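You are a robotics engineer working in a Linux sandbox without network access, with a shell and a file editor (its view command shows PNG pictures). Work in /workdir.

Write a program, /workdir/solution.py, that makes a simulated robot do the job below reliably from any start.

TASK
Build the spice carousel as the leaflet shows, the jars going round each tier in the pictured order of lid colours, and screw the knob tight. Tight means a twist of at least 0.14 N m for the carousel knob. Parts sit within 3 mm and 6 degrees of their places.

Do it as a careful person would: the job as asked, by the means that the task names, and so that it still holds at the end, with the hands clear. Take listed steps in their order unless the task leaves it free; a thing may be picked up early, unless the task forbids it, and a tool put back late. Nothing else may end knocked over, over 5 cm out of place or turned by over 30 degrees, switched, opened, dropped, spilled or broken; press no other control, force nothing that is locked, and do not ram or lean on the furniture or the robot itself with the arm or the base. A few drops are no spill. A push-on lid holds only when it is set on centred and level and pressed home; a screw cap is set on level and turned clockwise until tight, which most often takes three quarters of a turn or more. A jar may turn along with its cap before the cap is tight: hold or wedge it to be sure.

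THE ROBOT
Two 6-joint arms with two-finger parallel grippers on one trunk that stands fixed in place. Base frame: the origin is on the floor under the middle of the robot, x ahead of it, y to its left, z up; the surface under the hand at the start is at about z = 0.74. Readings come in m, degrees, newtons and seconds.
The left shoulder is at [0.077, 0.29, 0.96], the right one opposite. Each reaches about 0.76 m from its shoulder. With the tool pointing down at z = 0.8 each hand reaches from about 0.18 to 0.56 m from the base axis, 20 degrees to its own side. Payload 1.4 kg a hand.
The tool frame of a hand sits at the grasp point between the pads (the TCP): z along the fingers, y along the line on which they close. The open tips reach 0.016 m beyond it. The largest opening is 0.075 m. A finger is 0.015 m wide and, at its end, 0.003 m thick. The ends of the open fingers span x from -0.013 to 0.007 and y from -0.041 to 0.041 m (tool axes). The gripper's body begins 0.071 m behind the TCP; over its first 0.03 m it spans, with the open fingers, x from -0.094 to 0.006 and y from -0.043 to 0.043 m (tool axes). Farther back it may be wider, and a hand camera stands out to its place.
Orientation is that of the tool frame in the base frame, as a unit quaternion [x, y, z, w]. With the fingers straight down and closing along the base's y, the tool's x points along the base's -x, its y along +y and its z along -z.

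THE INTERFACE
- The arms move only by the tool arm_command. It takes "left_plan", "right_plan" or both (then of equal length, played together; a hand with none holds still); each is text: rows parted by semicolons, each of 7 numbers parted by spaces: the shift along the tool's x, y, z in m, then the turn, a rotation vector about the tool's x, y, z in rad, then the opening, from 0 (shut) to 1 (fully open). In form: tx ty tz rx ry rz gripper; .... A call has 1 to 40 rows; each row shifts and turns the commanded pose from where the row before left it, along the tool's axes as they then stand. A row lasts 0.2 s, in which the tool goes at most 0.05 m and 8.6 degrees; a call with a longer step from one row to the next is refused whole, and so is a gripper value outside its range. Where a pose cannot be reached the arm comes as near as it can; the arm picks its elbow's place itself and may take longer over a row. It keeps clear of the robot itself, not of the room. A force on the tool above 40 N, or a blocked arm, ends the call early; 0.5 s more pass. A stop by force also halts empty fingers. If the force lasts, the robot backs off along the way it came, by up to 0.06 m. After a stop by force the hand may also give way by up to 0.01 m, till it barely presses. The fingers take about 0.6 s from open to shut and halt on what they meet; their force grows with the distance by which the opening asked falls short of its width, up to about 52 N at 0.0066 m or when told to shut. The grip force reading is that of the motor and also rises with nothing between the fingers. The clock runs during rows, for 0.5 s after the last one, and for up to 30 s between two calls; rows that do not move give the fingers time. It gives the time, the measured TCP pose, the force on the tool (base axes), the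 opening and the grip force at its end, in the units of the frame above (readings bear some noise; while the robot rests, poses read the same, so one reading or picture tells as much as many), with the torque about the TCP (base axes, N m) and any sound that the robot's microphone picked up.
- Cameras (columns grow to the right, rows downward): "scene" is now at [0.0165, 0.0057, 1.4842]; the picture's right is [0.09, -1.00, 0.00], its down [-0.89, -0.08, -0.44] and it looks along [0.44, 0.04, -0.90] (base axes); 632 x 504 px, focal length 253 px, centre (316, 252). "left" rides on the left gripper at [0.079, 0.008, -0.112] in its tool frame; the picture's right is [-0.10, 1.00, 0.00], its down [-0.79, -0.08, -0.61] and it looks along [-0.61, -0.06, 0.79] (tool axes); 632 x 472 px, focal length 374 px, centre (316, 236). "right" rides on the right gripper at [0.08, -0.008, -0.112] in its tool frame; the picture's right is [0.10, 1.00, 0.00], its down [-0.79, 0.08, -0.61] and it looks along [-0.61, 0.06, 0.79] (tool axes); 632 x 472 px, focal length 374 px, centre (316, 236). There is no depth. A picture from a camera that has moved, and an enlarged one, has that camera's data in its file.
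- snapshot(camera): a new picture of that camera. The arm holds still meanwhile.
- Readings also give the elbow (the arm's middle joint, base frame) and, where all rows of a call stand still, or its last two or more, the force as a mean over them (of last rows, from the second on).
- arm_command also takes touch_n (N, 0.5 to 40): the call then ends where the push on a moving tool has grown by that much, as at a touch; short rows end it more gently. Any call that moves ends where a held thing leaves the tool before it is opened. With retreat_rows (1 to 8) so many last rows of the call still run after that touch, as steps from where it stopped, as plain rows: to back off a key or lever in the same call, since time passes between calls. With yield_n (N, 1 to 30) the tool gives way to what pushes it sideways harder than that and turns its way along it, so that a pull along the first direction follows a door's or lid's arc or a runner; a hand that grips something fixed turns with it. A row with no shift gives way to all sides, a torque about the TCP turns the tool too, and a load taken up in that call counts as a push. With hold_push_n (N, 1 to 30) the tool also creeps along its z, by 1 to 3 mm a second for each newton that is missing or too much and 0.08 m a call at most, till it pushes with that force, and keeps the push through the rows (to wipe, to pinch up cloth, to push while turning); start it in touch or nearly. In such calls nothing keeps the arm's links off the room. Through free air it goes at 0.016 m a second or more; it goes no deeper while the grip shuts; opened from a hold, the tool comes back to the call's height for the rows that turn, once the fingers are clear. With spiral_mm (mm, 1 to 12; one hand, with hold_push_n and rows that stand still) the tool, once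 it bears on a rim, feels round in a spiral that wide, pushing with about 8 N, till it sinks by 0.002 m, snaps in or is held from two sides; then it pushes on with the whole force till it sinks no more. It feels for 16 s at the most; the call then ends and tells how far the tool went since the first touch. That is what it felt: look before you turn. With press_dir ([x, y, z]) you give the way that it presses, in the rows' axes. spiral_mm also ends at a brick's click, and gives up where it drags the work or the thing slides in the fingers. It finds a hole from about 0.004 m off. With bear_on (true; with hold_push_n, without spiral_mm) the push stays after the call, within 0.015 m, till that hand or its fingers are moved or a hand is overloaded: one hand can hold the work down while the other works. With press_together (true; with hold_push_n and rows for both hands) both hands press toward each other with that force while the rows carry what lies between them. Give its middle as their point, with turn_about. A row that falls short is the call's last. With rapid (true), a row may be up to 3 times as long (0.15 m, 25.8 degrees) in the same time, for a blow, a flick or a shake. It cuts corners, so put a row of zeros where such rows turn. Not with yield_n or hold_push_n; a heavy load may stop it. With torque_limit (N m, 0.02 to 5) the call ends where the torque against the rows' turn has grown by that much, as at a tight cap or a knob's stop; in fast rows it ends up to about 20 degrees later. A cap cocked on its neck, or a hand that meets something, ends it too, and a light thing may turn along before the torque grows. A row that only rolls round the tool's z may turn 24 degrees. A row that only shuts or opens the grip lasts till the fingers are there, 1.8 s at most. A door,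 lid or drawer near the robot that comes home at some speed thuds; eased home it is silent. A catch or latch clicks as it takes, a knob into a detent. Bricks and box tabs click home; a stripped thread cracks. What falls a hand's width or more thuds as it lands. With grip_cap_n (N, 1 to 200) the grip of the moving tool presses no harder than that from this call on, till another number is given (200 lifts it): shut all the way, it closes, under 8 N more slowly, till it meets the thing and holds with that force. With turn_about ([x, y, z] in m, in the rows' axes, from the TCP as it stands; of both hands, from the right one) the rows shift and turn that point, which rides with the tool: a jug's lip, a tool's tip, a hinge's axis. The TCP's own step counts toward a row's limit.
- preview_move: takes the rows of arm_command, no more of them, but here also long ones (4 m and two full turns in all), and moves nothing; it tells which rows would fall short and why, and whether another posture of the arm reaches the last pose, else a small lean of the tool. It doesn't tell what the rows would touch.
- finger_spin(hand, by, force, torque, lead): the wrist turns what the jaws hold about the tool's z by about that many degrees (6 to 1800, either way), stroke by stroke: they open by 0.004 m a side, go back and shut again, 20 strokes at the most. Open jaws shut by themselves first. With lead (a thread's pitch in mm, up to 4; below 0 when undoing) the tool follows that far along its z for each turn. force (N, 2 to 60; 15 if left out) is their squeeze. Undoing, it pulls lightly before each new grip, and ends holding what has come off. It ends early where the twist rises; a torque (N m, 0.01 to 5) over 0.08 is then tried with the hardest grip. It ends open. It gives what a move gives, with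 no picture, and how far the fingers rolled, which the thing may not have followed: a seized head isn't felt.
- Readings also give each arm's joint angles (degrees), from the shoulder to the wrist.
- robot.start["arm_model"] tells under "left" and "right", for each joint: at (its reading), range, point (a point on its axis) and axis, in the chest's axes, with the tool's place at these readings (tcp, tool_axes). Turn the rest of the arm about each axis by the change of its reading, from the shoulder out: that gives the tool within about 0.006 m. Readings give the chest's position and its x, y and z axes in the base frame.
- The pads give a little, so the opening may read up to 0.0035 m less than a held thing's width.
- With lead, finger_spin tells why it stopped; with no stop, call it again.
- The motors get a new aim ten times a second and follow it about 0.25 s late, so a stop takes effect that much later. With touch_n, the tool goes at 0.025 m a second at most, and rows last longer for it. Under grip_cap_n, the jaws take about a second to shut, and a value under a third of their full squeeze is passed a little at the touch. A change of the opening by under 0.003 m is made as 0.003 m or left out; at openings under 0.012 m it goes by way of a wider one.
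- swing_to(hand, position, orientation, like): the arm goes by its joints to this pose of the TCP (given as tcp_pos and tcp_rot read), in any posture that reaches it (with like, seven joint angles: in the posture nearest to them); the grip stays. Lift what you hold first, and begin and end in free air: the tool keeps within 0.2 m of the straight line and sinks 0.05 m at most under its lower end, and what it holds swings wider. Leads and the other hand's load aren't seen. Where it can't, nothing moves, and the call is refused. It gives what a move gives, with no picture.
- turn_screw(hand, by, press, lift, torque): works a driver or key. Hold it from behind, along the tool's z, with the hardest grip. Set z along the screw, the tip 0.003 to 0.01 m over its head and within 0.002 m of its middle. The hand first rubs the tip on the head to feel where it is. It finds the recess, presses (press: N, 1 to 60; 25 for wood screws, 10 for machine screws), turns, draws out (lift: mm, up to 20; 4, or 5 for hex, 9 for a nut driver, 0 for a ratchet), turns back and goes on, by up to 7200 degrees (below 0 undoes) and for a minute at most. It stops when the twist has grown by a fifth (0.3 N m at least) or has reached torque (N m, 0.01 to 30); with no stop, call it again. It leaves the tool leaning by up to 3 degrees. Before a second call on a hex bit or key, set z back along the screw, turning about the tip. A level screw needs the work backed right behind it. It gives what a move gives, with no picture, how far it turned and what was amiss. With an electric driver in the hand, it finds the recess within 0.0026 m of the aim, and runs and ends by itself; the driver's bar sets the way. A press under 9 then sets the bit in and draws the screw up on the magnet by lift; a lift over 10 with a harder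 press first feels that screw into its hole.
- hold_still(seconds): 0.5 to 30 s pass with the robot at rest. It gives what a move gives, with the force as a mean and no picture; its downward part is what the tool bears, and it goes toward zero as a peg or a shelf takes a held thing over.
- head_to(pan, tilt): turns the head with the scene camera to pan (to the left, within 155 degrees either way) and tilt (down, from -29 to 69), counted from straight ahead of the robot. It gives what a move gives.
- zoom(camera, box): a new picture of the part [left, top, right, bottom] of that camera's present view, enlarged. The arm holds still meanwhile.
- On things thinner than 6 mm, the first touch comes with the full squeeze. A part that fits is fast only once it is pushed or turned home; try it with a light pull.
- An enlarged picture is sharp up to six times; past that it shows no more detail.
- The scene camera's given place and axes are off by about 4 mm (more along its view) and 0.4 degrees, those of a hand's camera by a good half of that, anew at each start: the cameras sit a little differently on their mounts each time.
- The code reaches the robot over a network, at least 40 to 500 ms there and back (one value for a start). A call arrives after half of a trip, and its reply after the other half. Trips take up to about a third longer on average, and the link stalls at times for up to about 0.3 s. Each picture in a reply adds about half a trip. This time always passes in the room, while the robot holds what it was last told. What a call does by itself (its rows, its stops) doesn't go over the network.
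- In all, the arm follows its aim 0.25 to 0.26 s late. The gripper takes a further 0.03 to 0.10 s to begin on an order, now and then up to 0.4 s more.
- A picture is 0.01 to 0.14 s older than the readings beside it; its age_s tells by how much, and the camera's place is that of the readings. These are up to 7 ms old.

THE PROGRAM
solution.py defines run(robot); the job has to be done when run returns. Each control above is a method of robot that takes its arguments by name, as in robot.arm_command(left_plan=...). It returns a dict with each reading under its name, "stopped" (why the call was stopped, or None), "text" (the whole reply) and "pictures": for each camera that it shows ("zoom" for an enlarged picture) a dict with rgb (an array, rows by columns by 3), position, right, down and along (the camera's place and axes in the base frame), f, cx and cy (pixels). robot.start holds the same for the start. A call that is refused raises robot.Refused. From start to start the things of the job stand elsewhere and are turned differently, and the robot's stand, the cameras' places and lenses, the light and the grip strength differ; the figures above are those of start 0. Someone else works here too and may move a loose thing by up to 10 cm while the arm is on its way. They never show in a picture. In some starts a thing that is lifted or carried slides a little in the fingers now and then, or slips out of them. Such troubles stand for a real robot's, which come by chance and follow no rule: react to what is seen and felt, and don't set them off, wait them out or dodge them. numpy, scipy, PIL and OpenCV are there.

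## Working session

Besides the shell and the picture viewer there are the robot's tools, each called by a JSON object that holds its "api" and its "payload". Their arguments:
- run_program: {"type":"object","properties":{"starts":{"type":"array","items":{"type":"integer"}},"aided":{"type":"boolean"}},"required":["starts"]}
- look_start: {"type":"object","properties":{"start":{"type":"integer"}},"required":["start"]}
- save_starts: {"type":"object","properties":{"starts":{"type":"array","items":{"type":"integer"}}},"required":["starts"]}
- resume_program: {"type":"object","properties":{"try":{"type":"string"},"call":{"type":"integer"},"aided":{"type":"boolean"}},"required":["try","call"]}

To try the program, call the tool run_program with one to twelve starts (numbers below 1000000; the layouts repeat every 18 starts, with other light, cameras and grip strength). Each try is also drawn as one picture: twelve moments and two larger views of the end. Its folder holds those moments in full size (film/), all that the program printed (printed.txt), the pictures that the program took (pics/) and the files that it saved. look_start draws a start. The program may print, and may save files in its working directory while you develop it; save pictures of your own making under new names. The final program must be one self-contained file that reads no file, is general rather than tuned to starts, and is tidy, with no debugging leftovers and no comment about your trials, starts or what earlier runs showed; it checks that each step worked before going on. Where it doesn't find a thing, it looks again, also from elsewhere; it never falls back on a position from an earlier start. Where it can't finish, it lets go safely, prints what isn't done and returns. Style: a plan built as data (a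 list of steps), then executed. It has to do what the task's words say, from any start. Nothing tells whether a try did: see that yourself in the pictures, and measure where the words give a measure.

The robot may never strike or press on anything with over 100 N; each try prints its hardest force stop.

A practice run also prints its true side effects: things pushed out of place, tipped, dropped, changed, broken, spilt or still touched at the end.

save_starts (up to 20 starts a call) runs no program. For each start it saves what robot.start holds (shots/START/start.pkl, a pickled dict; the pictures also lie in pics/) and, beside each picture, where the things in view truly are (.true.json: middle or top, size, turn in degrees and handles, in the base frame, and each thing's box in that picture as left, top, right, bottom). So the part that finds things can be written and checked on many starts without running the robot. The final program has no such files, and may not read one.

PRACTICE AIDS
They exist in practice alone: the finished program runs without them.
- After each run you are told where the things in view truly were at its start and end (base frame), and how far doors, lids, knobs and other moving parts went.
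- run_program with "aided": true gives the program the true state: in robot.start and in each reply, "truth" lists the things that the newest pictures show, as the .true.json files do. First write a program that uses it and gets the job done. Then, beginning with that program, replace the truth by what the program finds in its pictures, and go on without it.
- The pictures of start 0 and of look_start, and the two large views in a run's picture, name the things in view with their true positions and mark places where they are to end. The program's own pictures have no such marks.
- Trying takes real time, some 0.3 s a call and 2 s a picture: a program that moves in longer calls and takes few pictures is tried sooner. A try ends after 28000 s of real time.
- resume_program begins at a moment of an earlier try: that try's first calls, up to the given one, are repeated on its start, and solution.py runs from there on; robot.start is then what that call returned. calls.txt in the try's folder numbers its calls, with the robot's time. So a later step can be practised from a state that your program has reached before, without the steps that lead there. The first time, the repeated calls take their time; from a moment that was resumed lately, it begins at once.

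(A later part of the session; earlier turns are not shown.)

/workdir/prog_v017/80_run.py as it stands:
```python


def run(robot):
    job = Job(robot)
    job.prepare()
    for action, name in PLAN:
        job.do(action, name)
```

```bash
cd /workdir; cat prog/70_skills.py prog/80_run.py
```

```text
# ---------------------------------------------------------------------------- doing the job

GRIP_FORCE = 30
TIGHT = 0.22  # N m, safely above the 0.14 asked for
MOST_TURNS = 12
IN_HAND = spread((1.5, 0.5, 1.5), (1, 3, 1))
CREEP = spread((1.5, 0.1, 1.5), (0.3, 2, 0.3))  # in the fingers, from one look to the next
ATTEMPTS = 8
EASY = 2  # the cost up to which a stance leaves good room
MOST_SPIN = 80 * DEG  # of a tier, in one go

HEAD_POSES = [(0, 60), (6, 55), (-6, 65)]  # pan and tilt in degrees
# Where the hand cameras look from (x, y to the own side, z, heading to the own side, tilt).
LOOKOUTS = [(0.36, 0.3, 1.03, 0, 15), (0.27, 0.12, 1.02, -140, 0), (0.27, 0.3, 0.98, -100, -15),
            (0.36, 0.08, 1.05, -20, 10), (0.3, 0.35, 1.02, 40, 0), (0.46, 0.3, 1.05, -10, 25)]

Choice = namedtuple("Choice", "cost arm stance")


class Job:
    def __init__(self, robot):
        self.robot, self.world = robot, World()
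        self.arms = self.world.hands = [Arm(robot, self.world, side) for side in SIDES]
        self.scene = self.whole = self.spots = None
        self.stack, self.first_ring = [], {}
        self.goals = {}  # for each part that has been on its way, where it belongs

    # ------------------------------------------------------------------------ looking

    def prepare(self):
        """Clear the view, find all parts and learn both arms' errors."""
        for arm in self.arms:
            arm.follow(np.array([arm.joints, np.r_[arm.joints[0], arm.parked[1:]], arm.parked]), 0.03)
            arm.anchor(arm.parked)
        if not any(self.overview(pan, tilt) for pan, tilt in HEAD_POSES):
            raise Trouble("the leaflet and the foot were not found")
        for arm in self.arms:
            for lookout in LOOKOUTS[:2]:
                self.look_from(arm, lookout)
        self.world.belief.pin(self.scene.slots)
        self.find_all()
        places = np.array([place_of(part.pose()) for part in self.world.parts])
        taken = self.world.rods().skin()[:, 1]
        self.world.sides = min(taken.min() - 0.06, -ROOM), max(taken.max() + 0.06, ROOM)
        self.spots = grid(np.arange(0.26, places[:, 0].max(), 0.03),
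                          np.arange(places[:, 1].min(), places[:, 1].max(), 0.03), (TABLE,))

    def overview(self, pan, tilt):
        """Turn the head and seek everything from there. Returns whether the leaflet and the foot were found."""
        self.robot.head_to(pan=pan, tilt=tilt)
        picture = self.robot.snapshot(camera="scene")["pictures"]["scene"]
        self.scene = Body(self.world.belief, None, camera_pose(picture), spread((3, 0, 4), 0.3))
        self.whole = View(self.world, self.scene, picture)
        score, frame = self.close_up(grid((0.5, 0.92), (-0.3, 0.3), (TABLE, TABLE + 0.2))).leaflet()
        if score > 0.5:
            self.world.leaflet = [LEAFLET.moved(frame)]
        panorama = self.panorama()
        panorama.calibrate(Marks(self.world.belief, None, PLATE_EDGE))
        self.survey(panorama)
        return bool(self.world.leaflet) and self.world.foot.known

    def zoom(self, left, top, width, height):
        box = [float(x) for x in (left, top, left + width, top + height)]
        return self.robot.zoom(camera="scene", box=box)["pictures"]["zoom"]

    def panorama(self):
        """The whole workspace at four times the scene camera's scale."""
        height, width = np.array(self.whole.image.shape[:2]) // 4
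        top = round(self.whole.project(grid(WORKSPACE[0], (0,), (TABLE,)))[:, 1].mean()) - height
        tiles = [[self.zoom(i * width, top + j * height, width, height) for i in range(4)] for j in range(2)]
        rgb = np.vstack([np.hstack([tile["rgb"] for tile in row]) for row in tiles])
        return View(self.world, self.scene, {**tiles[0][0], "rgb": rgb})

    def close_up(self, points):
        """The scene camera's view of some points and what lies around them."""
        full = np.array(self.whole.image.shape[1::-1])
        pixels = self.whole.project(points)
        size = full * np.clip(((np.ptp(pixels, axis=0) + 20) / full).max(), 1 / 6, 1)
        corner = ((pixels.min(0) + pixels.max(0) - size) / 2).clip(0, full - size)
        return View(self.world, self.scene, self.zoom(*corner, *size))

    def survey(self, view):
        """Update the belief from a view, and seek the missing parts in it."""
        grades = self.world.check(view)
        self.world.search(view)
        return grades

    def look(self, arm, seek=False):
        if arm.load:
            arm.load.loosen(CREEP)
        view = View(self.world, arm.camera, self.robot.snapshot(camera=arm.side)["pictures"][arm.side])
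        if arm.opening > FULL_OPENING - MM:
            view.calibrate(arm.fingers)
        grades = self.world.check_from_hand(view)
        if seek:
            self.world.search(view)
        return grades

    def look_from(self, arm, lookout):
        x, y, z, heading, tilt = lookout
        self.give_way(arm)
        tool = pose((x, y * arm.sign, z)) @ tool_turn(heading * arm.sign * DEG, tilt * DEG)
        goal = arm.solve(tool).clip(LOWEST + LIMIT_SLACK, HIGHEST - LIMIT_SLACK)
        if min(Room(self.world, arm, FULL_OPENING).clearance(goal)) > 0.02:
            arm.travel(goal)
            self.look(arm, seek=True)

    def give_way(self, arm=None):
        """Park the arms, all but one."""
        for other in self.arms:
            if other is not arm and abs(other.joints - other.parked).max() > 5 * DEG:
                other.rise()
                other.travel(other.parked)

    def find_all(self):
        """Seek the missing parts: from above, at their goals, and then with each hand's camera."""
        if self.world.missing():
            self.give_way()
            self.survey(self.panorama())
        for part in self.world.missing():
            if part in self.goals:
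                self.seen_at(part, self.goals[part])
        for arm in self.arms:
            for lookout in LOOKOUTS[1:]:
                if self.world.missing() and not arm.load:
                    self.look_from(arm, lookout)
        if self.world.missing():
            raise Trouble("not found: " + ", ".join(part.name for part in self.world.missing()))

    def seen_at(self, part, goal, arm=None):
        """Whether a hand's camera or the scene camera shows a part at a goal; if not, it is missing."""
        part.attach(*goal)
        part.known = True
        seen = arm and self.look(arm).get(part, 0) > SEEN
        if not seen and self.world.check(self.close_up(part.rods().skin())).get(part, 0) < SEEN:
            self.lose(part)
        return part.known

    def lose(self, part):
        part.attach(None, part.pose(), ON_TABLE)
        part.known = False

    def check_load(self, arm):
        part = arm.load
        if arm.opening < part.width() - 6 * MM or self.look(arm).get(part, 1) < LOST:
            raise Trouble(f"the {part.name} part is not in the hand as it should be")

    def home_in(self, arm, target, point, tolerance, helped=False):
        """Look and settle until a point of the tool's frame is where the target pose puts it."""
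        for _ in range(7):
            self.check_load(arm) if arm.load else self.look(arm)
            if helped:
                self.world.check(self.close_up(np.vstack([part.rods().skin() for part in (self.world.foot, arm.load)])))
            miss = carry(arm.pose(), point()) - carry(target(), point())
            if norm(miss * (1, 1, 0.5)) < tolerance:
                return
            arm.settle(target())
            tolerance *= 1.15
        raise Trouble("the hand does not come to its place")

    # ------------------------------------------------------------------------ choosing

    def choose(self, part, give=None, frame=None, but=(), extra=()):
        """The best arm and stance to take a part, so that give(arm, held) has a stance to let go of it.

        For looking ahead, the part may be thought at another pose, with some parts gone and extra rods there.
        """
        frame = part.pose() if frame is None else frame
        offers = [(cost + norm((place_of(frame) - place_of(arm.base))[:2]) ** 2, arm, tools)
                  for cost, tools in grips(part.shape, frame) for arm in self.arms]
        by_plate = PLATE.distance(raised(frame, 0.07)[None, :3, 3])[0] < 0.06
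        offers = [(*offer, False) for offer in offers] + [(cost + 0.5, *rest, True) for cost, *rest in offers if by_plate]
        best = Choice(np.inf, None, None)
        for cost, arm, tools, slanted in sorted(offers, key=lambda offer: offer[0]):
            if cost < best.cost and slack(arm.solve(tools)).max() > LIMIT_SLACK:
                width = part.shape.width(inverse(tools[0]) @ frame)
                room = Room(self.world, arm, width + 2 * SPARE, but=[part, *but], extra=extra)
                take = room.stance(tools, slanted=slanted)
                cost += take.cost
                if give and cost < best.cost:
                    cost += give(arm, inverse(take.tool) @ frame).cost
                best = Choice(cost, arm, take) if cost < best.cost else best
        return best

    def relay(self, part, but=()):
        """The best way to take a part so that it can be put on the table again."""
        return self.choose(part, partial(self.on_table, part), but=but)

    def later_cost(self, part, frame):
        """How hard it will be to take a part at a pose once the carousel has grown until that part's turn."""
        height = 105 if part.name in (*LOWER, "spacer", "turntable") else 195
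        carousel = rod(85, 0, height, place_of(self.world.foot.pose()))
        return self.choose(part, frame=frame, but=self.world.loose(), extra=[carousel]).cost

    def in_the_way(self, part):
        """The loose part that most hinders the taking of a part."""
        others = [other for other in self.world.loose() if other is not part]
        _, arm, stance = self.relay(part, but=others)
        if not arm or not others:
            raise Trouble(f"there is no grip on the {part.name} part")
        skin = carry(stance.tool, arm.skin(part.shape.width(inverse(stance.tool) @ part.pose()) + 2 * SPARE))
        return min(others, key=lambda other: other.rods().distance(skin).min())

    def seat(self, part=None):
        """The place on the post where the next part comes to rest."""
        height = FOOT_TOP + sum(below.shape.height for below in self.stack if below.name != "knob")
        return place_of(self.world.foot.pose()) + (THREAD_START if part and part.name == "knob" else height) * Z

    def post_top(self):
        return place_of(self.world.foot.pose()) + POST_TOP * Z

    def on_post(self, part, arm, held):
        """The stance in which a hand lets go of a part on the post: as low as the post lets it come."""
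        seat, top = self.seat(part), self.post_top()
        skin = carry(inverse(held), arm.skin(part.shape.width(held)))
        over = skin[norm(skin[:, :2], axis=1) < 11 * MM, 2]
        drop = max(0, top[2] + 8 * MM - over.min(initial=1) - seat[2])
        if drop > max(0, top[2] - seat[2] - 15 * MM) or abs(held[1, 2]) > 0.7:
            return NO_STANCE
        room = Room(self.world, arm, part.shape.width(held) + 2 * LOOSE, but=[part, self.world.foot, *self.stack[-1:]])
        lifts = np.linspace(0, top[2] + 25 * MM - seat[2] - drop, 4)
        stance = room.stance(holding_tools(held, seat + drop * Z), lifts, len(lifts))
        return stance._replace(cost=stance.cost + 2 * drop)

    def table_stances(self, part, arm, held):
        """Stances in which a hand puts a part on free spots, the handiest first: standing, and then lying."""
        room = Room(self.world, arm, part.shape.width(held) + 2 * LOOSE, but=[part])
        free = Rods(room.rods).distance(self.spots + 0.015 * Z) - part.shape.radius
        reach = norm((self.spots - place_of(arm.base))[:, :2], axis=1)
        spots = []
        for i in np.argsort(0.3 * abs(reach - 0.34) + 0.1 * abs(self.spots[:, 1]) - np.minimum(free, 0.1)):
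            if free[i] > 0.02 and reach[i] < 0.55 and all(norm(self.spots[i] - spot) > 0.05 for spot in spots):
                spots.append(self.spots[i])
        lying = part.shape.lying() if len(part.shape.bands) else None
        ways = [(0, spot, HEADINGS, 0) for spot in spots[:8] if abs(held[1, 2]) < 0.7]
        ways += [(2, spot + lying[2, 3] * Z, headings, np.arccos(lying[2, 2]))
                 for spot in spots[:4] if lying is not None for headings in np.split(HEADINGS, 9)]
        for cost, *way in ways:
            stance = room.stance(holding_tools(held, *way))
            if stance.cost < EASY:
                yield stance._replace(cost=cost + stance.cost)

    def on_table(self, part, arm, held):
        return next(self.table_stances(part, arm, held), NO_STANCE)

    def stroke(self, knob):
        """The arm that turns the knob best, and its tool's poses about the foot through one clockwise stroke."""
        offers, foot = [], pose(place_of(self.world.foot.pose()))
        for cost, tools in grips(knob.shape, pose(self.seat() + 2 * MM * Z)):
            for arm in self.arms:
                slacks = slack(arm.solve(raised(tools[:, None], LIFTS[:3]))).min(1)
                for first, count in grid(range(len(tools)), (5, 9, 13)):
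                    steps = first - np.arange(count)
                    strain = 3 * np.exp(-slacks[steps].min() / (4 * DEG))
                    offers.append((cost + strain - 0.1 * count, arm, inverse(foot) @ tools[steps]))
        return min(offers, key=lambda offer: offer[0])[1:]

    def in_ring(self, jar, ring, arm, held):
        """The stance in which a hand lets go of a jar in the ring at a place."""
        return Room(self.world, arm, jar.shape.grip + 2 * LOOSE, but=[jar]).stance(holding_tools(held, ring))

    def nearest_arm(self, part):
        return min(self.arms, key=lambda arm: norm(place_of(part.pose()) - place_of(arm.base)))

    def ring_cost(self, jar, ring):
        """How hard it is for the arm next to a jar to set it in the ring at a place."""
        holds = [inverse(tools[0]) for _, tools in islice(grips(jar.shape, pose()), 7, len(TILTS), 2)]
        return min(self.in_ring(jar, ring, self.nearest_arm(jar), held).cost for held in holds)

    def ring(self, lid):
        """The top turntable, and the place on it for a lid colour."""
        tier = [part for part in self.stack if part.name == "turntable"][-1]
        lids, spots = LOWER if lid in LOWER else UPPER, RINGS + RING_FLOOR * Z
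        if tier not in self.first_ring:
            jars, rings = [self.part(name) for name in lids], carry(tier.pose(), spots)
            places = np.array([place_of(jar.pose()) for jar in jars])
            costs = [norm(places - np.roll(rings, -k, 0), axis=1).sum() + self.ring_cost(jars[0], ring) / 2
                     for k, ring in enumerate(rings)]
            self.first_ring[tier] = np.argmin(costs)
        return tier, spots[(self.first_ring[tier] + lids.index(lid)) % 6]

    def part(self, name):
        """The part of that name to build in next: one that is on its way, or else the one nearest to the foot."""
        parts = [part for part in self.world.parts if part.name == name and part not in self.stack]
        return min(parts, key=lambda part: (not part.parent, norm(place_of(part.pose()) - self.seat())))

    # ------------------------------------------------------------------------ handling

    def fetch(self, part, give):
        """Get a part into a hand that has a stance to give it, by way of the table if need be."""
        for _ in range(8):
            if part.parent:
                arm, stance = part.parent, give(part.parent, part.local())
                if stance.tool is not None:
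                    return arm, stance
                self.put_down(arm, lambda frame: self.choose(part, give, frame).cost)
            choice = self.choose(part, give)
            if choice.cost > 2 * EASY:
                relay = self.relay(part)
                choice = relay if relay.cost + 2 * EASY < choice.cost else choice
            if choice.arm:
                self.take(part, choice.arm, choice.stance)
            else:
                self.set_aside(self.in_the_way(part), place_of(part.pose()))
        raise Trouble(f"no grip brings the {part.name} part to its place")

    def set_aside(self, part, away_from):
        """Move a part to a spot where it is easy to take later on."""
        _, arm, stance = self.relay(part)
        if not arm:
            raise Trouble(f"the {part.name} part cannot be set aside")
        self.take(part, arm, stance)
        self.put_down(arm, lambda frame: self.later_cost(part, frame) + EASY * (norm(place_of(frame) - away_from) < 0.17))

    def take(self, part, arm, stance):
        self.grasp(part, arm, stance)
        arm.rise()
        self.check_load(arm)

    def grasp(self, part, arm, stance):
        planned = part.pose()
        width = part.shape.width(inverse(stance.tool) @ planned)

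        def target():
            shift = inverse(planned) @ part.pose()
            if not part.known or norm(place_of(shift)) > 8 * MM or norm(turn_of(shift)) > 10 * DEG:
                raise Trouble(f"the {part.name} part has been moved")
            return part.pose() @ inverse(planned) @ stance.tool

        self.give_way(arm)
        arm.asked = width + 2 * SPARE
        arm.travel(arm.posture(raised(target(), stance.lift, stance.slanted)))
        part.loosen(spread((2, 2, 0), (0, 0, 0 if part.upright() else 3)))
        self.look(arm)
        self.survey(self.close_up(place_of(planned) + 0.16 * circle(4)))
        room = Room(self.world, arm, arm.asked, but=[part])
        way = arm.posture(raised(target(), np.linspace(0, stance.lift, 4), stance.slanted))
        if self.world.missing() or min(min(room.clearance(joints, at_table=True)) for joints in way) < -MM:
            raise Trouble(f"things around the {part.name} part have been moved")
        arm.dive(raised(target(), MM), stance.slanted)
        self.home_in(arm, target, lambda: PAD[None], 2.2 * MM)
        self.close_on(arm, part, width)
        held = inverse(arm.pose()) @ part.pose()
        part.attach(arm, pose(-carry(held, part.shape.middle)[0] * Y) @ held, IN_HAND)
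        arm.load = part

    def close_on(self, arm, part, width):
        arm.shut(GRIP_FORCE)
        if not -3.5 * MM < arm.opening - width < 2 * MM:
            arm.open(width + 2 * SPARE)
            raise Trouble(f"the fingers did not close on the {part.name} part")

    def bring(self, arm, stance, place, gap, tolerance, helped=False):
        """Carry the load to a gap above place(); returns the tool's pose as a function of that height."""
        part, frame = arm.load, stance.tool @ arm.load.local()
        heading, lean = heading_of(stance.tool), np.arccos(frame[2, 2].clip(-1, 1))
        top = frame[2, 3] + stance.lift - place()[2]

        def over(height):
            return holding_tools(part.local(), place() + height * Z, heading, lean)

        self.world.check(self.close_up(place() + 0.13 * circle(4)))
        arm.travel(arm.posture(over(top)))
        self.check_load(arm)
        arm.dive(over(gap + 2 * MM))
        self.home_in(arm, lambda: over(gap), lambda: place_of(part.local())[None], tolerance, helped)
        return over

    def let_go(self, arm, goal):
        """Open, rise, and look whether the part is now at its goal: a parent, a pose on it and its doubt."""
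        part, width, arm.load = arm.load, arm.load.width(), None
        part.attach(*goal)
        arm.open(width + 2 * LOOSE)
        if part.parent:
            self.jolt()
        arm.rise()
        if not self.seen_at(part, goal, arm):
            raise Trouble(f"the {part.name} part is not seen in its place")

    def jolt(self):
        """A touch may have shifted the foot and turned the turntables."""
        self.world.foot.loosen(spread((1.5, 1.5, 0), 0))
        for part in self.stack:
            part.loosen(spread(0, (0, 0, 2)))

    def put_down(self, arm, hardship=lambda frame: 0):
        """Put the load on the table, at a pose from which it is not hard to go on."""
        part, offers = arm.load, []
        for stance in islice(self.table_stances(part, arm, part.local()), 16):
            offers.append((hardship(stance.tool @ part.local()), stance))
            if offers[-1][0] < EASY:
                break
        if not offers:
            raise Trouble(f"there is no room to put the {part.name} part down")
        stance = min(offers, key=lambda offer: offer[0])[1]
        spot = place_of(stance.tool @ part.local())
        over = self.bring(arm, stance, lambda: spot, 6 * MM, 4 * MM)
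        arm.settle(over(-MM), free=False)
        frame = part.pose()
        if part.upright():
            rest = pose(turn=bearing(frame[:, 0]) * Z)
        else:
            rest = pose(turn=bearing(frame[:, 2]) * Z) @ part.shape.lying()
        place = (place_of(frame) - place_of(rest)) * (1, 1, 0) + TABLE * Z
        self.let_go(arm, (None, pose(place) @ rest, spread((3, 3, 0.1), (0.02, 0.02, 6))))

    def recover(self):
        """Back off from the parts, and find out whether a hand has lost what it held."""
        self.jolt()
        for arm in self.arms:
            if arm.load:
                arm.shut(GRIP_FORCE)
                if arm.opening < 12 * MM:
                    self.lose(arm.load)
                    arm.load = None
            arm.rise()

    # ------------------------------------------------------------------------ the steps

    def do(self, action, name):
        """Carry out one step of the plan, in several attempts if need be."""
        for attempt in range(ATTEMPTS):
            self.world.unrest = 0.3 * attempt
            try:
                if attempt:
                    self.recover()
                self.find_all()
                for arm in self.arms:
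                    if arm.load and (arm.load.name != name or attempt % 3 == 2):
                        self.put_down(arm)
                return getattr(self, action)(name)
            except Trouble as trouble:
                print(f"{action} {name}: {trouble}")
        raise Trouble(f"{ATTEMPTS} attempts failed")

    def make_room(self, _):
        """Set aside the parts which the growing carousel would shut in."""
        for part in self.world.loose():
            later = self.later_cost(part, part.pose())
            if later > EASY and self.choose(part).cost < later - 0.5 and self.relay(part).arm:
                self.set_aside(part, self.seat())

    def thread(self, name):
        """Slide a part down the post."""
        part = self.part(name)
        if part.parent is not self.world.foot:
            self.slide_on(part)
        self.stack.append(part)

    def slide_on(self, part):
        arm, stance = self.fetch(part, partial(self.on_post, part))
        depth = place_of(stance.tool @ part.local())[2] - self.post_top()[2]
        seat = self.seat(part) - place_of(self.world.foot.pose())

        def goal():
            turn = turn_of(inverse(self.world.foot.pose()) @ part.pose()) * Z
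            return self.world.foot, pose(seat, turn), spread((0.4, 0.4, 0.5), (0.3, 0.3, 5))

        over = self.bring(arm, stance, self.post_top, 4 * MM, 1.3 * MM, helped=True)
        self.goals[part] = goal()
        arm.settle(over(-10 * MM), rows=24, free=False)
        if place_of(part.pose())[2] - self.post_top()[2] > -3.5 * MM:
            raise Trouble(f"the {part.name} did not go onto the post")
        arm.glide(over(depth), pace=0.006, free=False)
        self.let_go(arm, goal())

    def load(self, lid):
        """Set a jar in its ring, which is first spun round to the arm if it is hard to reach."""
        jar, (tier, spot) = self.part(lid), self.ring(lid)

        def ring():
            return carry(tier.pose(), spot[None])[0]

        def give(arm, held):
            return self.in_ring(jar, ring(), arm, held)

        for _ in range(3):
            way = place_of(self.nearest_arm(jar).base) - self.seat()
            turn = wrapped(bearing(way) - bearing(ring() - self.seat()), -90 * DEG)
            if (jar.parent or abs(turn) < 30 * DEG or self.ring_cost(jar, ring()) < EASY
                    or self.choose(jar, give).cost < 1.5 * EASY):
                break
            self.spin(tier, turn.clip(-MOST_SPIN, MOST_SPIN))
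        if jar.parent is not tier:
            arm, stance = self.fetch(jar, give)
            self.goals[jar] = tier, pose(spot), spread((1, 1, 0.3), 0.2)
            over = self.bring(arm, stance, ring, RING_DEPTH + 5 * MM, 1.5 * MM)
            self.seat_jar(arm, over(-MM))

    def seat_jar(self, arm, tool):
        jar = arm.load
        arm.settle(tool, free=False)
        tier, local, _ = self.goals[jar]
        if (jar.pose() - tier.pose() @ local)[2, 3] > RING_DEPTH / 2:
            raise Trouble(f"the {jar.name} jar did not go into its ring")
        self.let_go(arm, self.goals[jar])

    def spin(self, tier, turn):
        """Spin a tier by carrying one of its jars round, if there is one that lends itself to it."""
        jars = [part for part in self.world.parts if part.parent is tier]

        def swung(frame, turns):
            return pose(self.seat(), outer(turns, Z)) @ pose(-self.seat()) @ frame

        def at_end(jar, arm, held):
            room = Room(self.world, arm, jar.shape.grip + 2 * LOOSE, but=jars)
            return room.stance(swung(jar.pose() @ inverse(held), [turn]))

        offers = [(*self.choose(jar, partial(at_end, jar)), jar) for jar in jars]
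        cost, arm, stance, jar = min(offers, key=lambda offer: offer[0], default=(np.inf, None, None, None))
        if cost > 3 * EASY:
            return
        self.grasp(jar, arm, stance)
        tools, begun = swung(arm.pose(), np.linspace(0, turn, 12)), bearing(place_of(jar.pose()) - self.seat())
        try:
            arm.follow(np.vstack([arm.joints, arm.posture(raised(tools[1:], 3 * MM))]), 0.005, free=False)
        finally:
            tier.rest = tier.rest @ pose(turn=(bearing(place_of(jar.pose()) - self.seat()) - begun) * Z)
            tier.loosen(spread(0, (0, 0, 3)))
        self.seat_jar(arm, tools[-1])

    def tighten(self, _):
        """Turn the knob clockwise, stroke by stroke, until it withstands the torque twice and sits on its collar."""
        knob = self.stack[-1]
        arm, stroke = self.stroke(knob)

        def tools(height=0):
            return pose(place_of(self.world.foot.pose()) + height * Z) @ stroke

        self.give_way(arm)
        arm.asked = knob.shape.grip + 2 * SPARE
        arm.travel(arm.posture(tools(LIFTS[2])[0]))
        self.look(arm)
        arm.dive(tools()[0])
        turned = stops = 0
        while stops < 2:
            knob.loosen(spread((0, 0, 0.5), 0))
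            self.home_in(arm, lambda: tools()[0], lambda: PAD[None], 2 * MM)
            self.close_on(arm, knob, knob.shape.grip)
            begun, path = heading_of(arm.pose()), arm.posture(tools(-MM))
            try:
                arm.follow(np.vstack([arm.joints, path[1:]]), 0.035, free=False, torque_limit=TIGHT)
                stops = 0
            except Tight:
                stops += 1
            turn = wrapped(begun - heading_of(arm.pose()), -60 * DEG)
            turned, stops = turned + turn, min(stops, 1) if turn > 10 * DEG else stops
            knob.rest = raised(knob.rest, -PITCH * turn / (2 * np.pi))
            arm.open(knob.shape.grip + 2 * SPARE)
            if turned > MOST_TURNS * 2 * np.pi:
                raise Trouble("the knob turns without getting tight")
            back = arm.posture(tools()[:1 + abs(path - arm.joints).sum(1).argmin()])
            arm.follow(np.vstack([arm.joints, back[::-1]]), 0.045, free=False)
        arm.rise()
        knob.loosen(spread((0, 0, 1), 0))
        self.look(arm)
        self.world.check(self.close_up(knob.rods().skin()))
        if place_of(knob.pose())[2] - self.seat()[2] > 3 * MM:
            raise Trouble("the knob has jammed above its collar")

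    def inspect(self, name):
        """With the hands clear, see that each jar of a tier is in its ring, and put it back if not."""
        self.give_way()
        for jar in map(self.part, LOWER if name == "lower tier" else UPPER):
            if not jar.parent or not self.seen_at(jar, self.goals[jar]):
                self.find_all()
                self.load(jar.name)
                raise Trouble(f"the {jar.name} jar had left its ring")

    def finish(self):
        """Put down what a hand still holds, and take both hands clear."""
        for _ in range(3):
            try:
                self.recover()
                for arm in self.arms:
                    if arm.load:
                        self.put_down(arm)
                return self.give_way()
            except Trouble as trouble:
                print(f"Clearing the hands: {trouble}")


def run(robot):
    job, steps = Job(robot), list(PLAN)
    try:
        job.prepare()
        while steps:
            job.do(*steps[0])
            steps.pop(0)
    except (Trouble, robot.Refused) as trouble:
        print(f"Giving up: {trouble}")
    job.finish()
    print("Not done: " + "; ".join(map(" ".join, steps)) if steps else "The carousel is built and its knob is tight.")
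```

```bash
cd /workdir; cat prog/20_shapes.py prog/30_world.py
```

```text
# ---------------------------------------------------------------------------- the parts

TABLE = 0.74
RINGS = 57 * MM * circle(6) * (1, -1, 1)  # a turntable's jar rings, clockwise from above
RING_FLOOR, RING_DEPTH = 5.5 * MM, 12 * MM
POST_TOP, FOOT_TOP = 187 * MM, 18 * MM
THREAD_START, PITCH = 181 * MM, 1.25 * MM  # where the knob rests before it is turned

# Colours are relative to the table's, which evens out light and camera.
LIDS = {
    "white": (1.2, 1.24, 1.3), "black": (0.28, 0.27, 0.28), "brown": (0.65, 0.42, 0.32),
    "yellow": (1.2, 1.1, 0.22), "orange": (1.22, 0.71, 0.24), "red": (0.93, 0.26, 0.25),
    "grey": (0.8, 0.84, 0.93), "pink": (1.2, 0.8, 1.0), "purple": (0.61, 0.37, 0.88),
    "blue": (0.3, 0.51, 1.04), "teal": (0.23, 0.87, 0.92), "green": (0.35, 0.78, 0.38),
}
SPICES = {
    "white": (0.85, 0.79, 0.65), "black": (0.29, 0.26, 0.23), "brown": (0.54, 0.39, 0.19),
    "yellow": (0.83, 0.61, 0.16), "orange": (0.7, 0.3, 0.19), "red": (0.47, 0.19, 0.16),
    "grey": (0.48, 0.49, 0.36), "pink": (0.76, 0.64, 0.36), "purple": (0.3, 0.17, 0.17),
    "blue": (0.44, 0.45, 0.31), "teal": (0.3, 0.39, 0.23), "green": (0.38, 0.4, 0.22),
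}
BRASS, OAK, WALNUT, IRON = (0.9, 0.66, 0.18), (0.75, 0.56, 0.3), (0.4, 0.27, 0.22), (0.25, 0.25, 0.26)
COLOURS = {"foot": [IRON], "turntable": [OAK], "collar": [BRASS], "spacer": [IRON], "knob": [WALNUT, BRASS],
           **{lid: [LIDS[lid], SPICES[lid]] for lid in LIDS}}  # of the top, and of the lower flank

Profile = namedtuple("Profile", "points creases axis_at")


def profile(points, creases=(), axis_at=(0, 0, 0)):
    """A turned surface from (radius, height) in mm; creases are corners that show from any side."""
    return Profile(np.array(points) * MM, creases, np.array(axis_at))


def rod(radius, bottom, top, axis_at=(0, 0, 0)):
    return np.r_[axis_at + bottom * MM * Z, axis_at + top * MM * Z, radius * MM]


class Shape:
    """A kind of part, standing on its origin; its measures are given in mm.

    face: height, an inner and the outer radius of the disc by which it is spotted from above
    grip: its width where it is held; tips: how far above its underside the fingers may end; weight: in N
    bands: bottom, top and radius of the stretches of its flank that have the part's colours
    """

    def __init__(self, profiles, rods, face, grip=0, tips=(), weight=0.4, bands=()):
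        self.profiles, self.rods, self.weight = profiles, Rods(rods), weight
        self.face, self.grip, self.tips, self.bands = (np.array(x) * MM for x in (face, grip, tips, bands))
        self.skin = self.rods.skin()
        self.height = max(part.points[:, 1].max() for part in profiles)
        self.radius = max(part.points[:, 0].max() for part in profiles)
        self.middle = outer([self.height / 2], Z)

    def width(self, held):
        """How far it keeps the fingers apart at a pose in the tool's frame."""
        if abs(held[1, 2]) > 0.7:
            return self.height
        level = carry(inverse(held), PAD[None])[0, 2]
        return 2 * self.bands[-1, 2] if len(self.bands) and level < self.height / 3 else self.grip

    def lying(self):
        """Its pose on its side about its middle, with the top towards +x."""
        (top, _, wide), (_, _, narrow) = self.bands[[0, -1]]
        return pose(narrow * Z - self.height / 2 * X, np.arccos((wide - narrow) / top) * Y)

    def outline(self, eye, step):
        """Points and tangents of the edges that it shows to an eye, all in its own frame."""
        points, tangents = [], []
        for corners, creases, axis_at in self.profiles:
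            view = eye - axis_at
            runs = np.diff(corners, axis=0)
            level = runs[:, 1] * corners[:-1, 0] + runs[:, 0] * (view[2] - corners[:-1, 1])
            for i in range(1, len(runs)):
                radius, height = corners[i]
                around = circle(4 + int(2 * np.pi * radius / step))
                before, after = (runs[j, 1] * (around @ view) > level[j] for j in (i - 1, i))
                convex = runs[i - 1, 0] * runs[i, 1] > runs[i - 1, 1] * runs[i, 0]
                around = around[before | after if i in creases else (before != after) & convex]
                points.append(axis_at + radius * around + height * Z)
                tangents.append(np.cross(Z, around))
            away = norm(view[:2])
            for j in np.flatnonzero(abs(level) < runs[:, 1] * away):
                count = round(norm(runs[j]) * away / norm(view) / step)
                radius, height = (corners[j] + outer((np.arange(count) + 0.5) / max(count, 1), runs[j])).T
                for sign in (1, -1):
                    angle = bearing(view) + sign * np.arccos(level[j] / (runs[j, 1] * away))
                    out = np.cos(angle) * X + np.sin(angle) * Y
                    points.append(axis_at + outer(radius, out) + outer(height, Z))
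                    tangents.append(np.tile((runs[j, 0] * out + runs[j, 1] * Z) / norm(runs[j]), (count, 1)))
        return np.vstack(points), np.vstack(tangents)


SHAPES = {
    "jar": Shape(
        [profile([(0, 0), (17, 0), (19, 1.5), (19, 49), (17.5, 52), (19.6, 52), (19.6, 66.8), (18.4, 68), (0, 68)])],
        [rod(18.5, 1, 49), rod(19.1, 52.5, 67)], face=(68, 15, 19.5), grip=39.2, tips=(42, 18), weight=0.95,
        bands=[(54, 64, 19.6), (5, 43, 19)]),
    "collar": Shape(
        [profile([(5.5, 0), (13.1, 0), (13.8, 0.7), (13.8, 11.3), (13.1, 12), (6.7, 12), (5.5, 10.8), (5.5, 0)])],
        [rod(13.3, 0.5, 10.3)], face=(12, 10, 13.8), grip=27.6, tips=(2.5,)),
    "spacer": Shape(
        [profile([(5.4, 0), (10.5, 0), (11.9, 1.2), (11.9, 48.8), (10.5, 50), (6.7, 50), (5.4, 48.8), (5.4, 0)])],
        [rod(11.4, 1, 48.3)], face=(50, 9, 11.9), grip=23.8, tips=(30, 10), bands=[(4, 46, 11.9)]),
    "foot": Shape(
        [profile([(0, 0), (74, 0), (75.7, 2.8), (75.7, 8), (74.7, 9), (5, 9)]),
         profile([(5, 18), (5, 170), (4, 171), (4, 186), (3, 187), (0, 187)])],
        [rod(74.7, 2, 8.5), rod(14, 8.5, 17), rod(4.6, 17, 170), rod(3.5, 170, 186.4)], face=(9, 68, 75.7)),
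    "turntable": Shape(
        [profile([(5.5, 0), (84.3, 0), (85, 0.7), (85, 4.6), (84.3, 5.3), (14, 5.3)]),
         profile([(14, 5.3), (14, 39.5), (13.5, 40), (5.5, 40), (5.5, 5.3)], creases=(3,))]
        + [profile([(24.8, 16), (24.8, 17.6), (20.8, 17), (20.8, 16)], (1, 2), ring) for ring in RINGS],
        [rod(84.2, 0.5, 4.8), rod(13.5, 5, 39.3)] + [rod(24.3, 5, 16.4, ring) for ring in RINGS],
        face=(5, 79, 85), grip=28, tips=(20,), weight=1.7),
    "knob": Shape(
        [profile([(0, 0), (11.2, 0), (11.8, 0.6), (11.8, 16), (8.9, 22.5), (8.7, 29), (16.3, 35.5),
                  (16.3, 51.5), (14.8, 54.5), (9, 57.3), (0, 58)], creases=(3,))],
        [rod(11.3, 0.5, 15.5), rod(8.2, 15.5, 36), rod(15.8, 36, 51.5), rod(12, 51.5, 55.5)],
        face=(56, 10, 16.3), grip=32.6, tips=(33,), bands=[(36, 50, 16.3), (3, 13, 11.8)]),
}

# The leaflet's board about the middle of its lower edge, and some of its drawings (y, z, colour).
LEAN = pose(turn=30.7 * DEG * Y)
LEAFLET = Block.around(np.vstack([carry(LEAN, grid((0, 0.01), (-0.215, 0.215), (0, 0.303))),
                                  grid((0.17,), (-0.215, 0.215), (0,))]))
DRAWINGS = [(0.154, 0.207, IRON), (0.052, 0.2, (0.75, 0.75, 0.78)), (-0.05, 0.222, OAK),
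            (-0.126, 0.068, LIDS["purple"]), (-0.146, 0.056, LIDS["blue"]), (-0.146, 0.033, LIDS["teal"]),
            (-0.126, 0.022, LIDS["green"]), (-0.106, 0.033, LIDS["grey"]), (-0.106, 0.056, LIDS["pink"])]


# ---------------------------------------------------------------------------- the robot

SIDES = {"left": 1, "right": -1}
LINKS = np.array([(0, 0, 0), (0.02, 0, 0), (0, 0, 0.264), (0.245, 0, 0.06), (0, 0, -0.074), (0, 0, 0)])
AXES = np.array([Z, Y, Y, Y, X, Z])
FLANGE = pose((-0.044, 0, -0.1663), np.pi * Y)
LOWEST = np.array([-148, -88, -64, -178, -88, -118]) * DEG  # the elbow is kept from stretching fully
HIGHEST = np.array([148, 118, 85, -2, 88, 118]) * DEG
MASSES = np.array([0, 1.2, 1.0, 0.8, 0, 0.9])
MASS_CENTRES = np.array([(0, 0, 0), (0, 0, 0.13), (0.12, 0, 0.03), (0, 0, -0.04), (0, 0, 0), (0, 0, -0.06)])
LIMBS = ((1, 2, 0.05), (2, 3, 0.055), (3, 4, 0.06))  # from joint, to joint, radius
FULL_OPENING = 75 * MM
ROOM = 0.57  # how far the arms may go to either side, unless parts stand farther out
PLATE = Block.around(grid((-0.12, 0.164), (-0.43, 0.43), (0.79, 0.862)))
PLATE_EDGE = np.array([[(0.1626, -0.25, 0.86), (0.1626, 0.25, 0.86)]])
PLINTHS = Rods([(0.06, y, 0.85, 0.06, y, 1.0, 0.06) for y in (-0.3, 0.3)] + [(-0.03, 0, 0.85, -0.03, 0, 1.5, 0.045)])

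# Corners of the right gripper's convex pieces in the tool frame, shut.
PAD = 8 * MM * Z  # the point between the pads that goes on a part's axis
FINGER = [np.vstack([grid((-9, 7), (0, 3), (16,)), grid((-47, 7), (0, 22), (-48,))]) * MM,
          np.vstack([grid((-47, 7), (0, 22), (-48,)), grid((-94, 7), (0, 26), (-60, -72))]) * MM]
FINGER_EDGES = np.array([[(6.9, 2.6, 12), (6.9, 6.1, -8)], [(6.9, 7.4, -14), (6.9, 20, -44)],
                         [(-18.2, 0.3, 0), (-48.1, 1.7, -36)]]) * MM
PALM = [grid((-94, 7), (-43, 43), (-63, -101)) * MM, grid((-76, -12), (-32, 32), (-101, -170)) * MM]
CAMERA = [grid((70, 100), (-21, 6), (-108, -135)) * MM, grid((-12, 70), (-16, 10), (-116, -128)) * MM]


def chain(base, joints):
    """The frames of the six joints and of the tool."""
    frames = [base]
    for link, axis, angle in zip(LINKS, AXES, np.moveaxis(joints, -1, 0)):
        frames.append(frames[-1] @ pose(link, outer(angle, axis)))
    return np.stack(frames[1:] + [frames[-1] @ FLANGE], -3)


def joint_axes(frames):
    return np.einsum("...jab,jb->...ja", frames[..., :6, :3, :3], AXES)


def joint_twists(frames, point):
    """How the tool moves with each joint, as columns (velocity at a point, turn)."""
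    axes = joint_axes(frames)
    return np.concatenate([np.cross(axes, point - place_of(frames[..., :6, :, :])), axes], -1).swapaxes(-1, -2)


def gravity_torques(frames):
    centres = carry(frames[..., :6, :, :], MASS_CENTRES[:, None])[..., 0, :]
    beyond = np.triu(np.ones((6, 6))) * MASSES
    moments = beyond @ centres - beyond.sum(1)[:, None] * place_of(frames[..., :6, :, :])
    return (np.cross(moments, -9.8 * Z) * joint_axes(frames)).sum(-1)


def solve_joints(base, tool):
    """The joints that put the tool at a pose; NaN where it is out of reach."""
    wrist = inverse(base) @ tool @ inverse(FLANGE)
    x, y, z = np.moveaxis(place_of(wrist), -1, 0)
    swing = np.arctan2(y, x)
    local = pose(turn=outer(-swing, Z)) @ wrist
    pitch = np.arctan2(local[..., 0, 2], local[..., 2, 2])
    out = np.hypot(x, y) - LINKS[1, 0] - LINKS[4, 2] * np.sin(pitch)
    up = z - LINKS[4, 2] * np.cos(pitch)
    upper, fore = norm(LINKS[2:4], axis=1)
    cosine = (out**2 + up**2 - upper**2 - fore**2) / (2 * upper * fore)
    bend = np.arccos(np.where(abs(cosine) < 1, cosine, np.nan))
    shoulder = np.arctan2(out, up) - np.arctan2(fore * np.sin(bend), upper + fore * cosine)
    elbow = bend - np.arctan2(LINKS[3, 0], LINKS[3, 2])
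    return np.stack([swing, shoulder, elbow, pitch - shoulder - elbow, -np.arcsin(local[..., 1, 2]),
                     np.arctan2(local[..., 1, 0], local[..., 1, 1])], -1)


def slack(joints):
    """How far the nearest joint is from its limit; negative where there is no such posture."""
    return np.nan_to_num(np.minimum(joints - LOWEST, HIGHEST - joints), nan=-1).min(-1)


def tool_turn(heading, tilt):
    """The tool pointing down, its camera behind it as seen along the heading, then tilted ahead."""
    return pose(turn=outer(heading, Z)) @ pose(turn=outer(np.pi - tilt, Y))


# ---------------------------------------------------------------------------- what is believed

def spread(shift, turn):
    """Standard deviations of a pose from mm and degrees, each one number or three."""
    return np.r_[np.broadcast_to(shift, 3) * MM, np.broadcast_to(turn, 3) * DEG]


class Belief:
    """A Kalman filter over the errors of all poses."""

    def __init__(self):
        self.mean, self.cov = np.zeros(0), np.zeros((0, 0))

    def add(self, deviations):
        slots = len(self.mean) + np.arange(len(deviations))
        self.mean = np.r_[self.mean, 0 * deviations]
        self.cov = block_diag(self.cov, np.diag(deviations**2))
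        return slots

    def forget(self, slots, deviations):
        self.mean[slots] = self.cov[slots] = self.cov[:, slots] = 0
        self.loosen(slots, deviations)

    def loosen(self, slots, deviations):
        self.cov[slots, slots] += deviations**2

    def pin(self, slots):
        """Take some states as they stand for true from now on."""
        self.update(np.eye(len(self.mean))[slots], np.eye(len(slots)) * 1e12, np.zeros(len(slots)))

    def update(self, motion, weight, pull, share=1):
        """Take in a measurement of motion @ state, in information form; only a share of it lessens the doubt."""
        mixed = self.cov @ motion.T
        self.mean = self.mean + mixed @ np.linalg.solve(np.eye(6) + weight @ motion @ mixed, pull)
        cov = self.cov - mixed @ np.linalg.solve(np.eye(6) + share * weight @ motion @ mixed, share * weight @ mixed.T)
        self.cov = (cov + cov.T) / 2


class Body:
    """Something with an uncertain pose on its parent; without a parent, in the base frame."""

    def __init__(self, belief, parent, local, deviations):
        self.belief, self.parent, self.rest = belief, parent, local
        self.slots = belief.add(deviations)

    def attach(self, parent, local, deviations):
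        self.parent, self.rest = parent, local
        self.belief.forget(self.slots, deviations)

    def loosen(self, deviations):
        self.belief.loosen(self.slots, deviations)

    def local(self):
        return twisted(self.rest, self.belief.mean[self.slots])

    def pose(self):
        return self.parent.pose() @ self.local() if self.parent else self.local()

    def motion(self):
        """How it moves with each state, as columns (velocity at the base's origin, turn)."""
        columns = self.parent.motion() if self.parent else np.zeros((6, len(self.belief.mean)))
        axes = self.parent.pose()[:3, :3] if self.parent else np.eye(3)
        columns[:3, self.slots[:3]] = columns[3:, self.slots[3:]] = axes
        columns[:3, self.slots[3:]] = np.cross(place_of(self.pose()), axes.T).T
        return columns


def motion_at(point, columns):
    """The same columns with the velocity taken at a point."""
    return np.vstack([columns[:3] + np.cross(columns[3:].T, point).T, columns[3:]])


ON_TABLE = spread((20, 20, 0.1), (0.02, 0.02, 6))


class Part(Body):
    """A part of the carousel; it is known once a picture has shown where it is."""

    def __init__(self, belief, name):
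        super().__init__(belief, None, pose(), ON_TABLE)
        self.name, self.known = name, False
        self.shape = SHAPES["jar" if name in LIDS else name]
        self.colours, self.size = np.array(COLOURS[name]), self.shape.radius

    def rods(self):
        return self.shape.rods.moved(self.pose())

    def middle(self):
        return carry(self.pose(), self.shape.middle)

    def width(self):
        """How far it keeps the fingers apart that hold it."""
        return self.shape.width(self.local())

    def upright(self):
        return self.pose()[2, 2] > 0.7

    def outline(self, view, frame):
        """Points and tangents of the edges that a view would show of the part at a pose."""
        eye = place_of(inverse(frame) @ view.frame)
        points, tangents = self.shape.outline(eye, max(4 * norm(eye) / view.focal, 1.5 * MM))
        shown = view.shows(carry(frame, points), self)
        shown[shown] = ~self.shape.rods.hides(points[shown], eye, 0)
        return carry(frame, points[shown]), tangents[shown] @ frame[:3, :3].T


class Marks(Body):
    """Straight edges of the robot itself, which tell how a camera sits."""

    def __init__(self, belief, parent, lines):
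        middle = lines.mean((0, 1))
        super().__init__(belief, parent, pose(middle), np.zeros(6))
        self.size = abs(lines - middle).max()
        self.points = np.linspace(lines[:, 0], lines[:, 1], 20).reshape(-1, 3) - middle
        self.tangents = np.tile(lines[:, 1] - lines[:, 0], (20, 1))

    def outline(self, view, frame):
        return carry(frame, self.points), self.tangents @ frame[:3, :3].T


class Hand:
    """An arm's true posture: its motors' readings plus offsets, sag under load and play.

    Its stand is a little off, too, which tells less and less as the arm stretches.
    """

    STAND = spread((14, 9, 3), 0.7)
    OFFSETS = np.array([1, 1, 1, 2.5, 2, 3]) * DEG
    SAG = np.array([0, 0.05, 0.07, 0.4, 0.5, 0]) * DEG  # for each N m
    PLAY = np.array([0.12, 0.06, 0.06, 0.1, 0.12, 0.12]) * DEG
    STAND_LIMIT = 7.7 * DEG  # the most that the stand's error amounts to in any joint

    def __init__(self, belief, side):
        self.belief, self.side, self.sign = belief, side, SIDES[side]
        self.base = pose((0.06, 0.3 * self.sign, 0.96))
        self.slots = belief.add(np.r_[self.STAND, self.OFFSETS, self.SAG, self.PLAY])
        self.stand, self.offsets, _, self.play = np.split(self.slots, 4)
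        self.joints, self.opening = np.zeros(6), FULL_OPENING
        edges = FINGER_EDGES + FULL_OPENING / 2 * Y
        self.fingers = Marks(belief, self, np.vstack([edges, edges * (1, -1, 1)]))
        pieces = [(corners * (1, side, 1), side) for corners in FINGER for side in (1, -1)]
        pieces += [(corners * (1, -self.sign, 1), 0) for corners in PALM + CAMERA]
        self.pieces = [(Block.around(corners), hull_skin(corners), side) for corners, side in pieces]
        self.latest = (None, None)

    def unlearn(self):
        self.belief.loosen(self.slots, np.r_[self.STAND, self.OFFSETS, self.SAG, self.PLAY] / 4)

    def errors(self, joints, change=0):
        """The true base at some readings, and what has to be added to these."""
        stand, offsets, sag, play = np.split(self.belief.mean[self.slots] + change, 4, -1)
        offsets = offsets + play + sag * gravity_torques(chain(self.base, joints))
        slopes = joint_twists(chain(self.base, joints + offsets), place_of(self.base))
        amount = abs(inverse(slopes) @ stand[..., None]).max(-2)
        return twisted(self.base, stand / np.maximum(amount / self.STAND_LIMIT, 1)), offsets

    def frames(self, joints, change=0):
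        base, offsets = self.errors(joints, change)
        return chain(base, joints + offsets)

    def solve(self, tool):
        """The readings at which the tool truly is at a pose; NaN where it is out of reach."""
        mean = self.belief.mean
        joints = solve_joints(twisted(self.base, mean[self.stand]), tool) - mean[self.offsets]
        for _ in range(3):
            base, offsets = self.errors(np.nan_to_num(joints))
            joints = np.where(np.isnan(joints), np.nan, solve_joints(base, tool) - offsets)
        return joints

    def tools(self):
        """The tool's pose, and then the same with each of the arm's errors changed a little."""
        key = np.r_[self.joints, self.belief.mean[self.slots]].tobytes()
        if key != self.latest[0]:
            self.latest = key, self.frames(self.joints, 1e-6 * np.eye(25, 24, -1))[:, 6]
        return self.latest[1]

    def pose(self):
        return self.tools()[0]

    def motion(self):
        columns, steps = np.zeros((6, len(self.belief.mean))), self.tools()[1:] @ inverse(self.pose())
        columns[:, self.slots] = np.c_[place_of(steps), turn_of(steps)].T / 1e-6
        return columns

    def blocks(self):
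        """The gripper's pieces where they are now; the last two are the camera and its stalk."""
        tool = self.pose()
        return [block.moved(tool @ pose(side * self.opening / 2 * Y)) for block, _, side in self.pieces]

    def limbs(self):
        places = place_of(self.frames(self.joints))
        return Rods([np.r_[places[a], places[b], radius] for a, b, radius in LIMBS])

    def skin(self, opening):
        return np.vstack([points + side * opening / 2 * Y for _, points, side in self.pieces])

    def keep_out(self, joints, skin):
        """How far the gripper is from the zone round the plate that the controller shuns, and which way is out."""
        points = carry(chain(self.base, joints)[6], skin)
        margins = np.interp(skin[:, 2:], np.array([-80, -72, -45, -30]) * MM, np.array([3, 10, 10, 7]) * MM)
        heights = points @ PLATE.planes[:, :3].T + PLATE.planes[:, 3] - margins
        nearest = heights[heights.max(1).argmin()]
        return nearest.max(), PLATE.planes[nearest.argmax(), :3]
```

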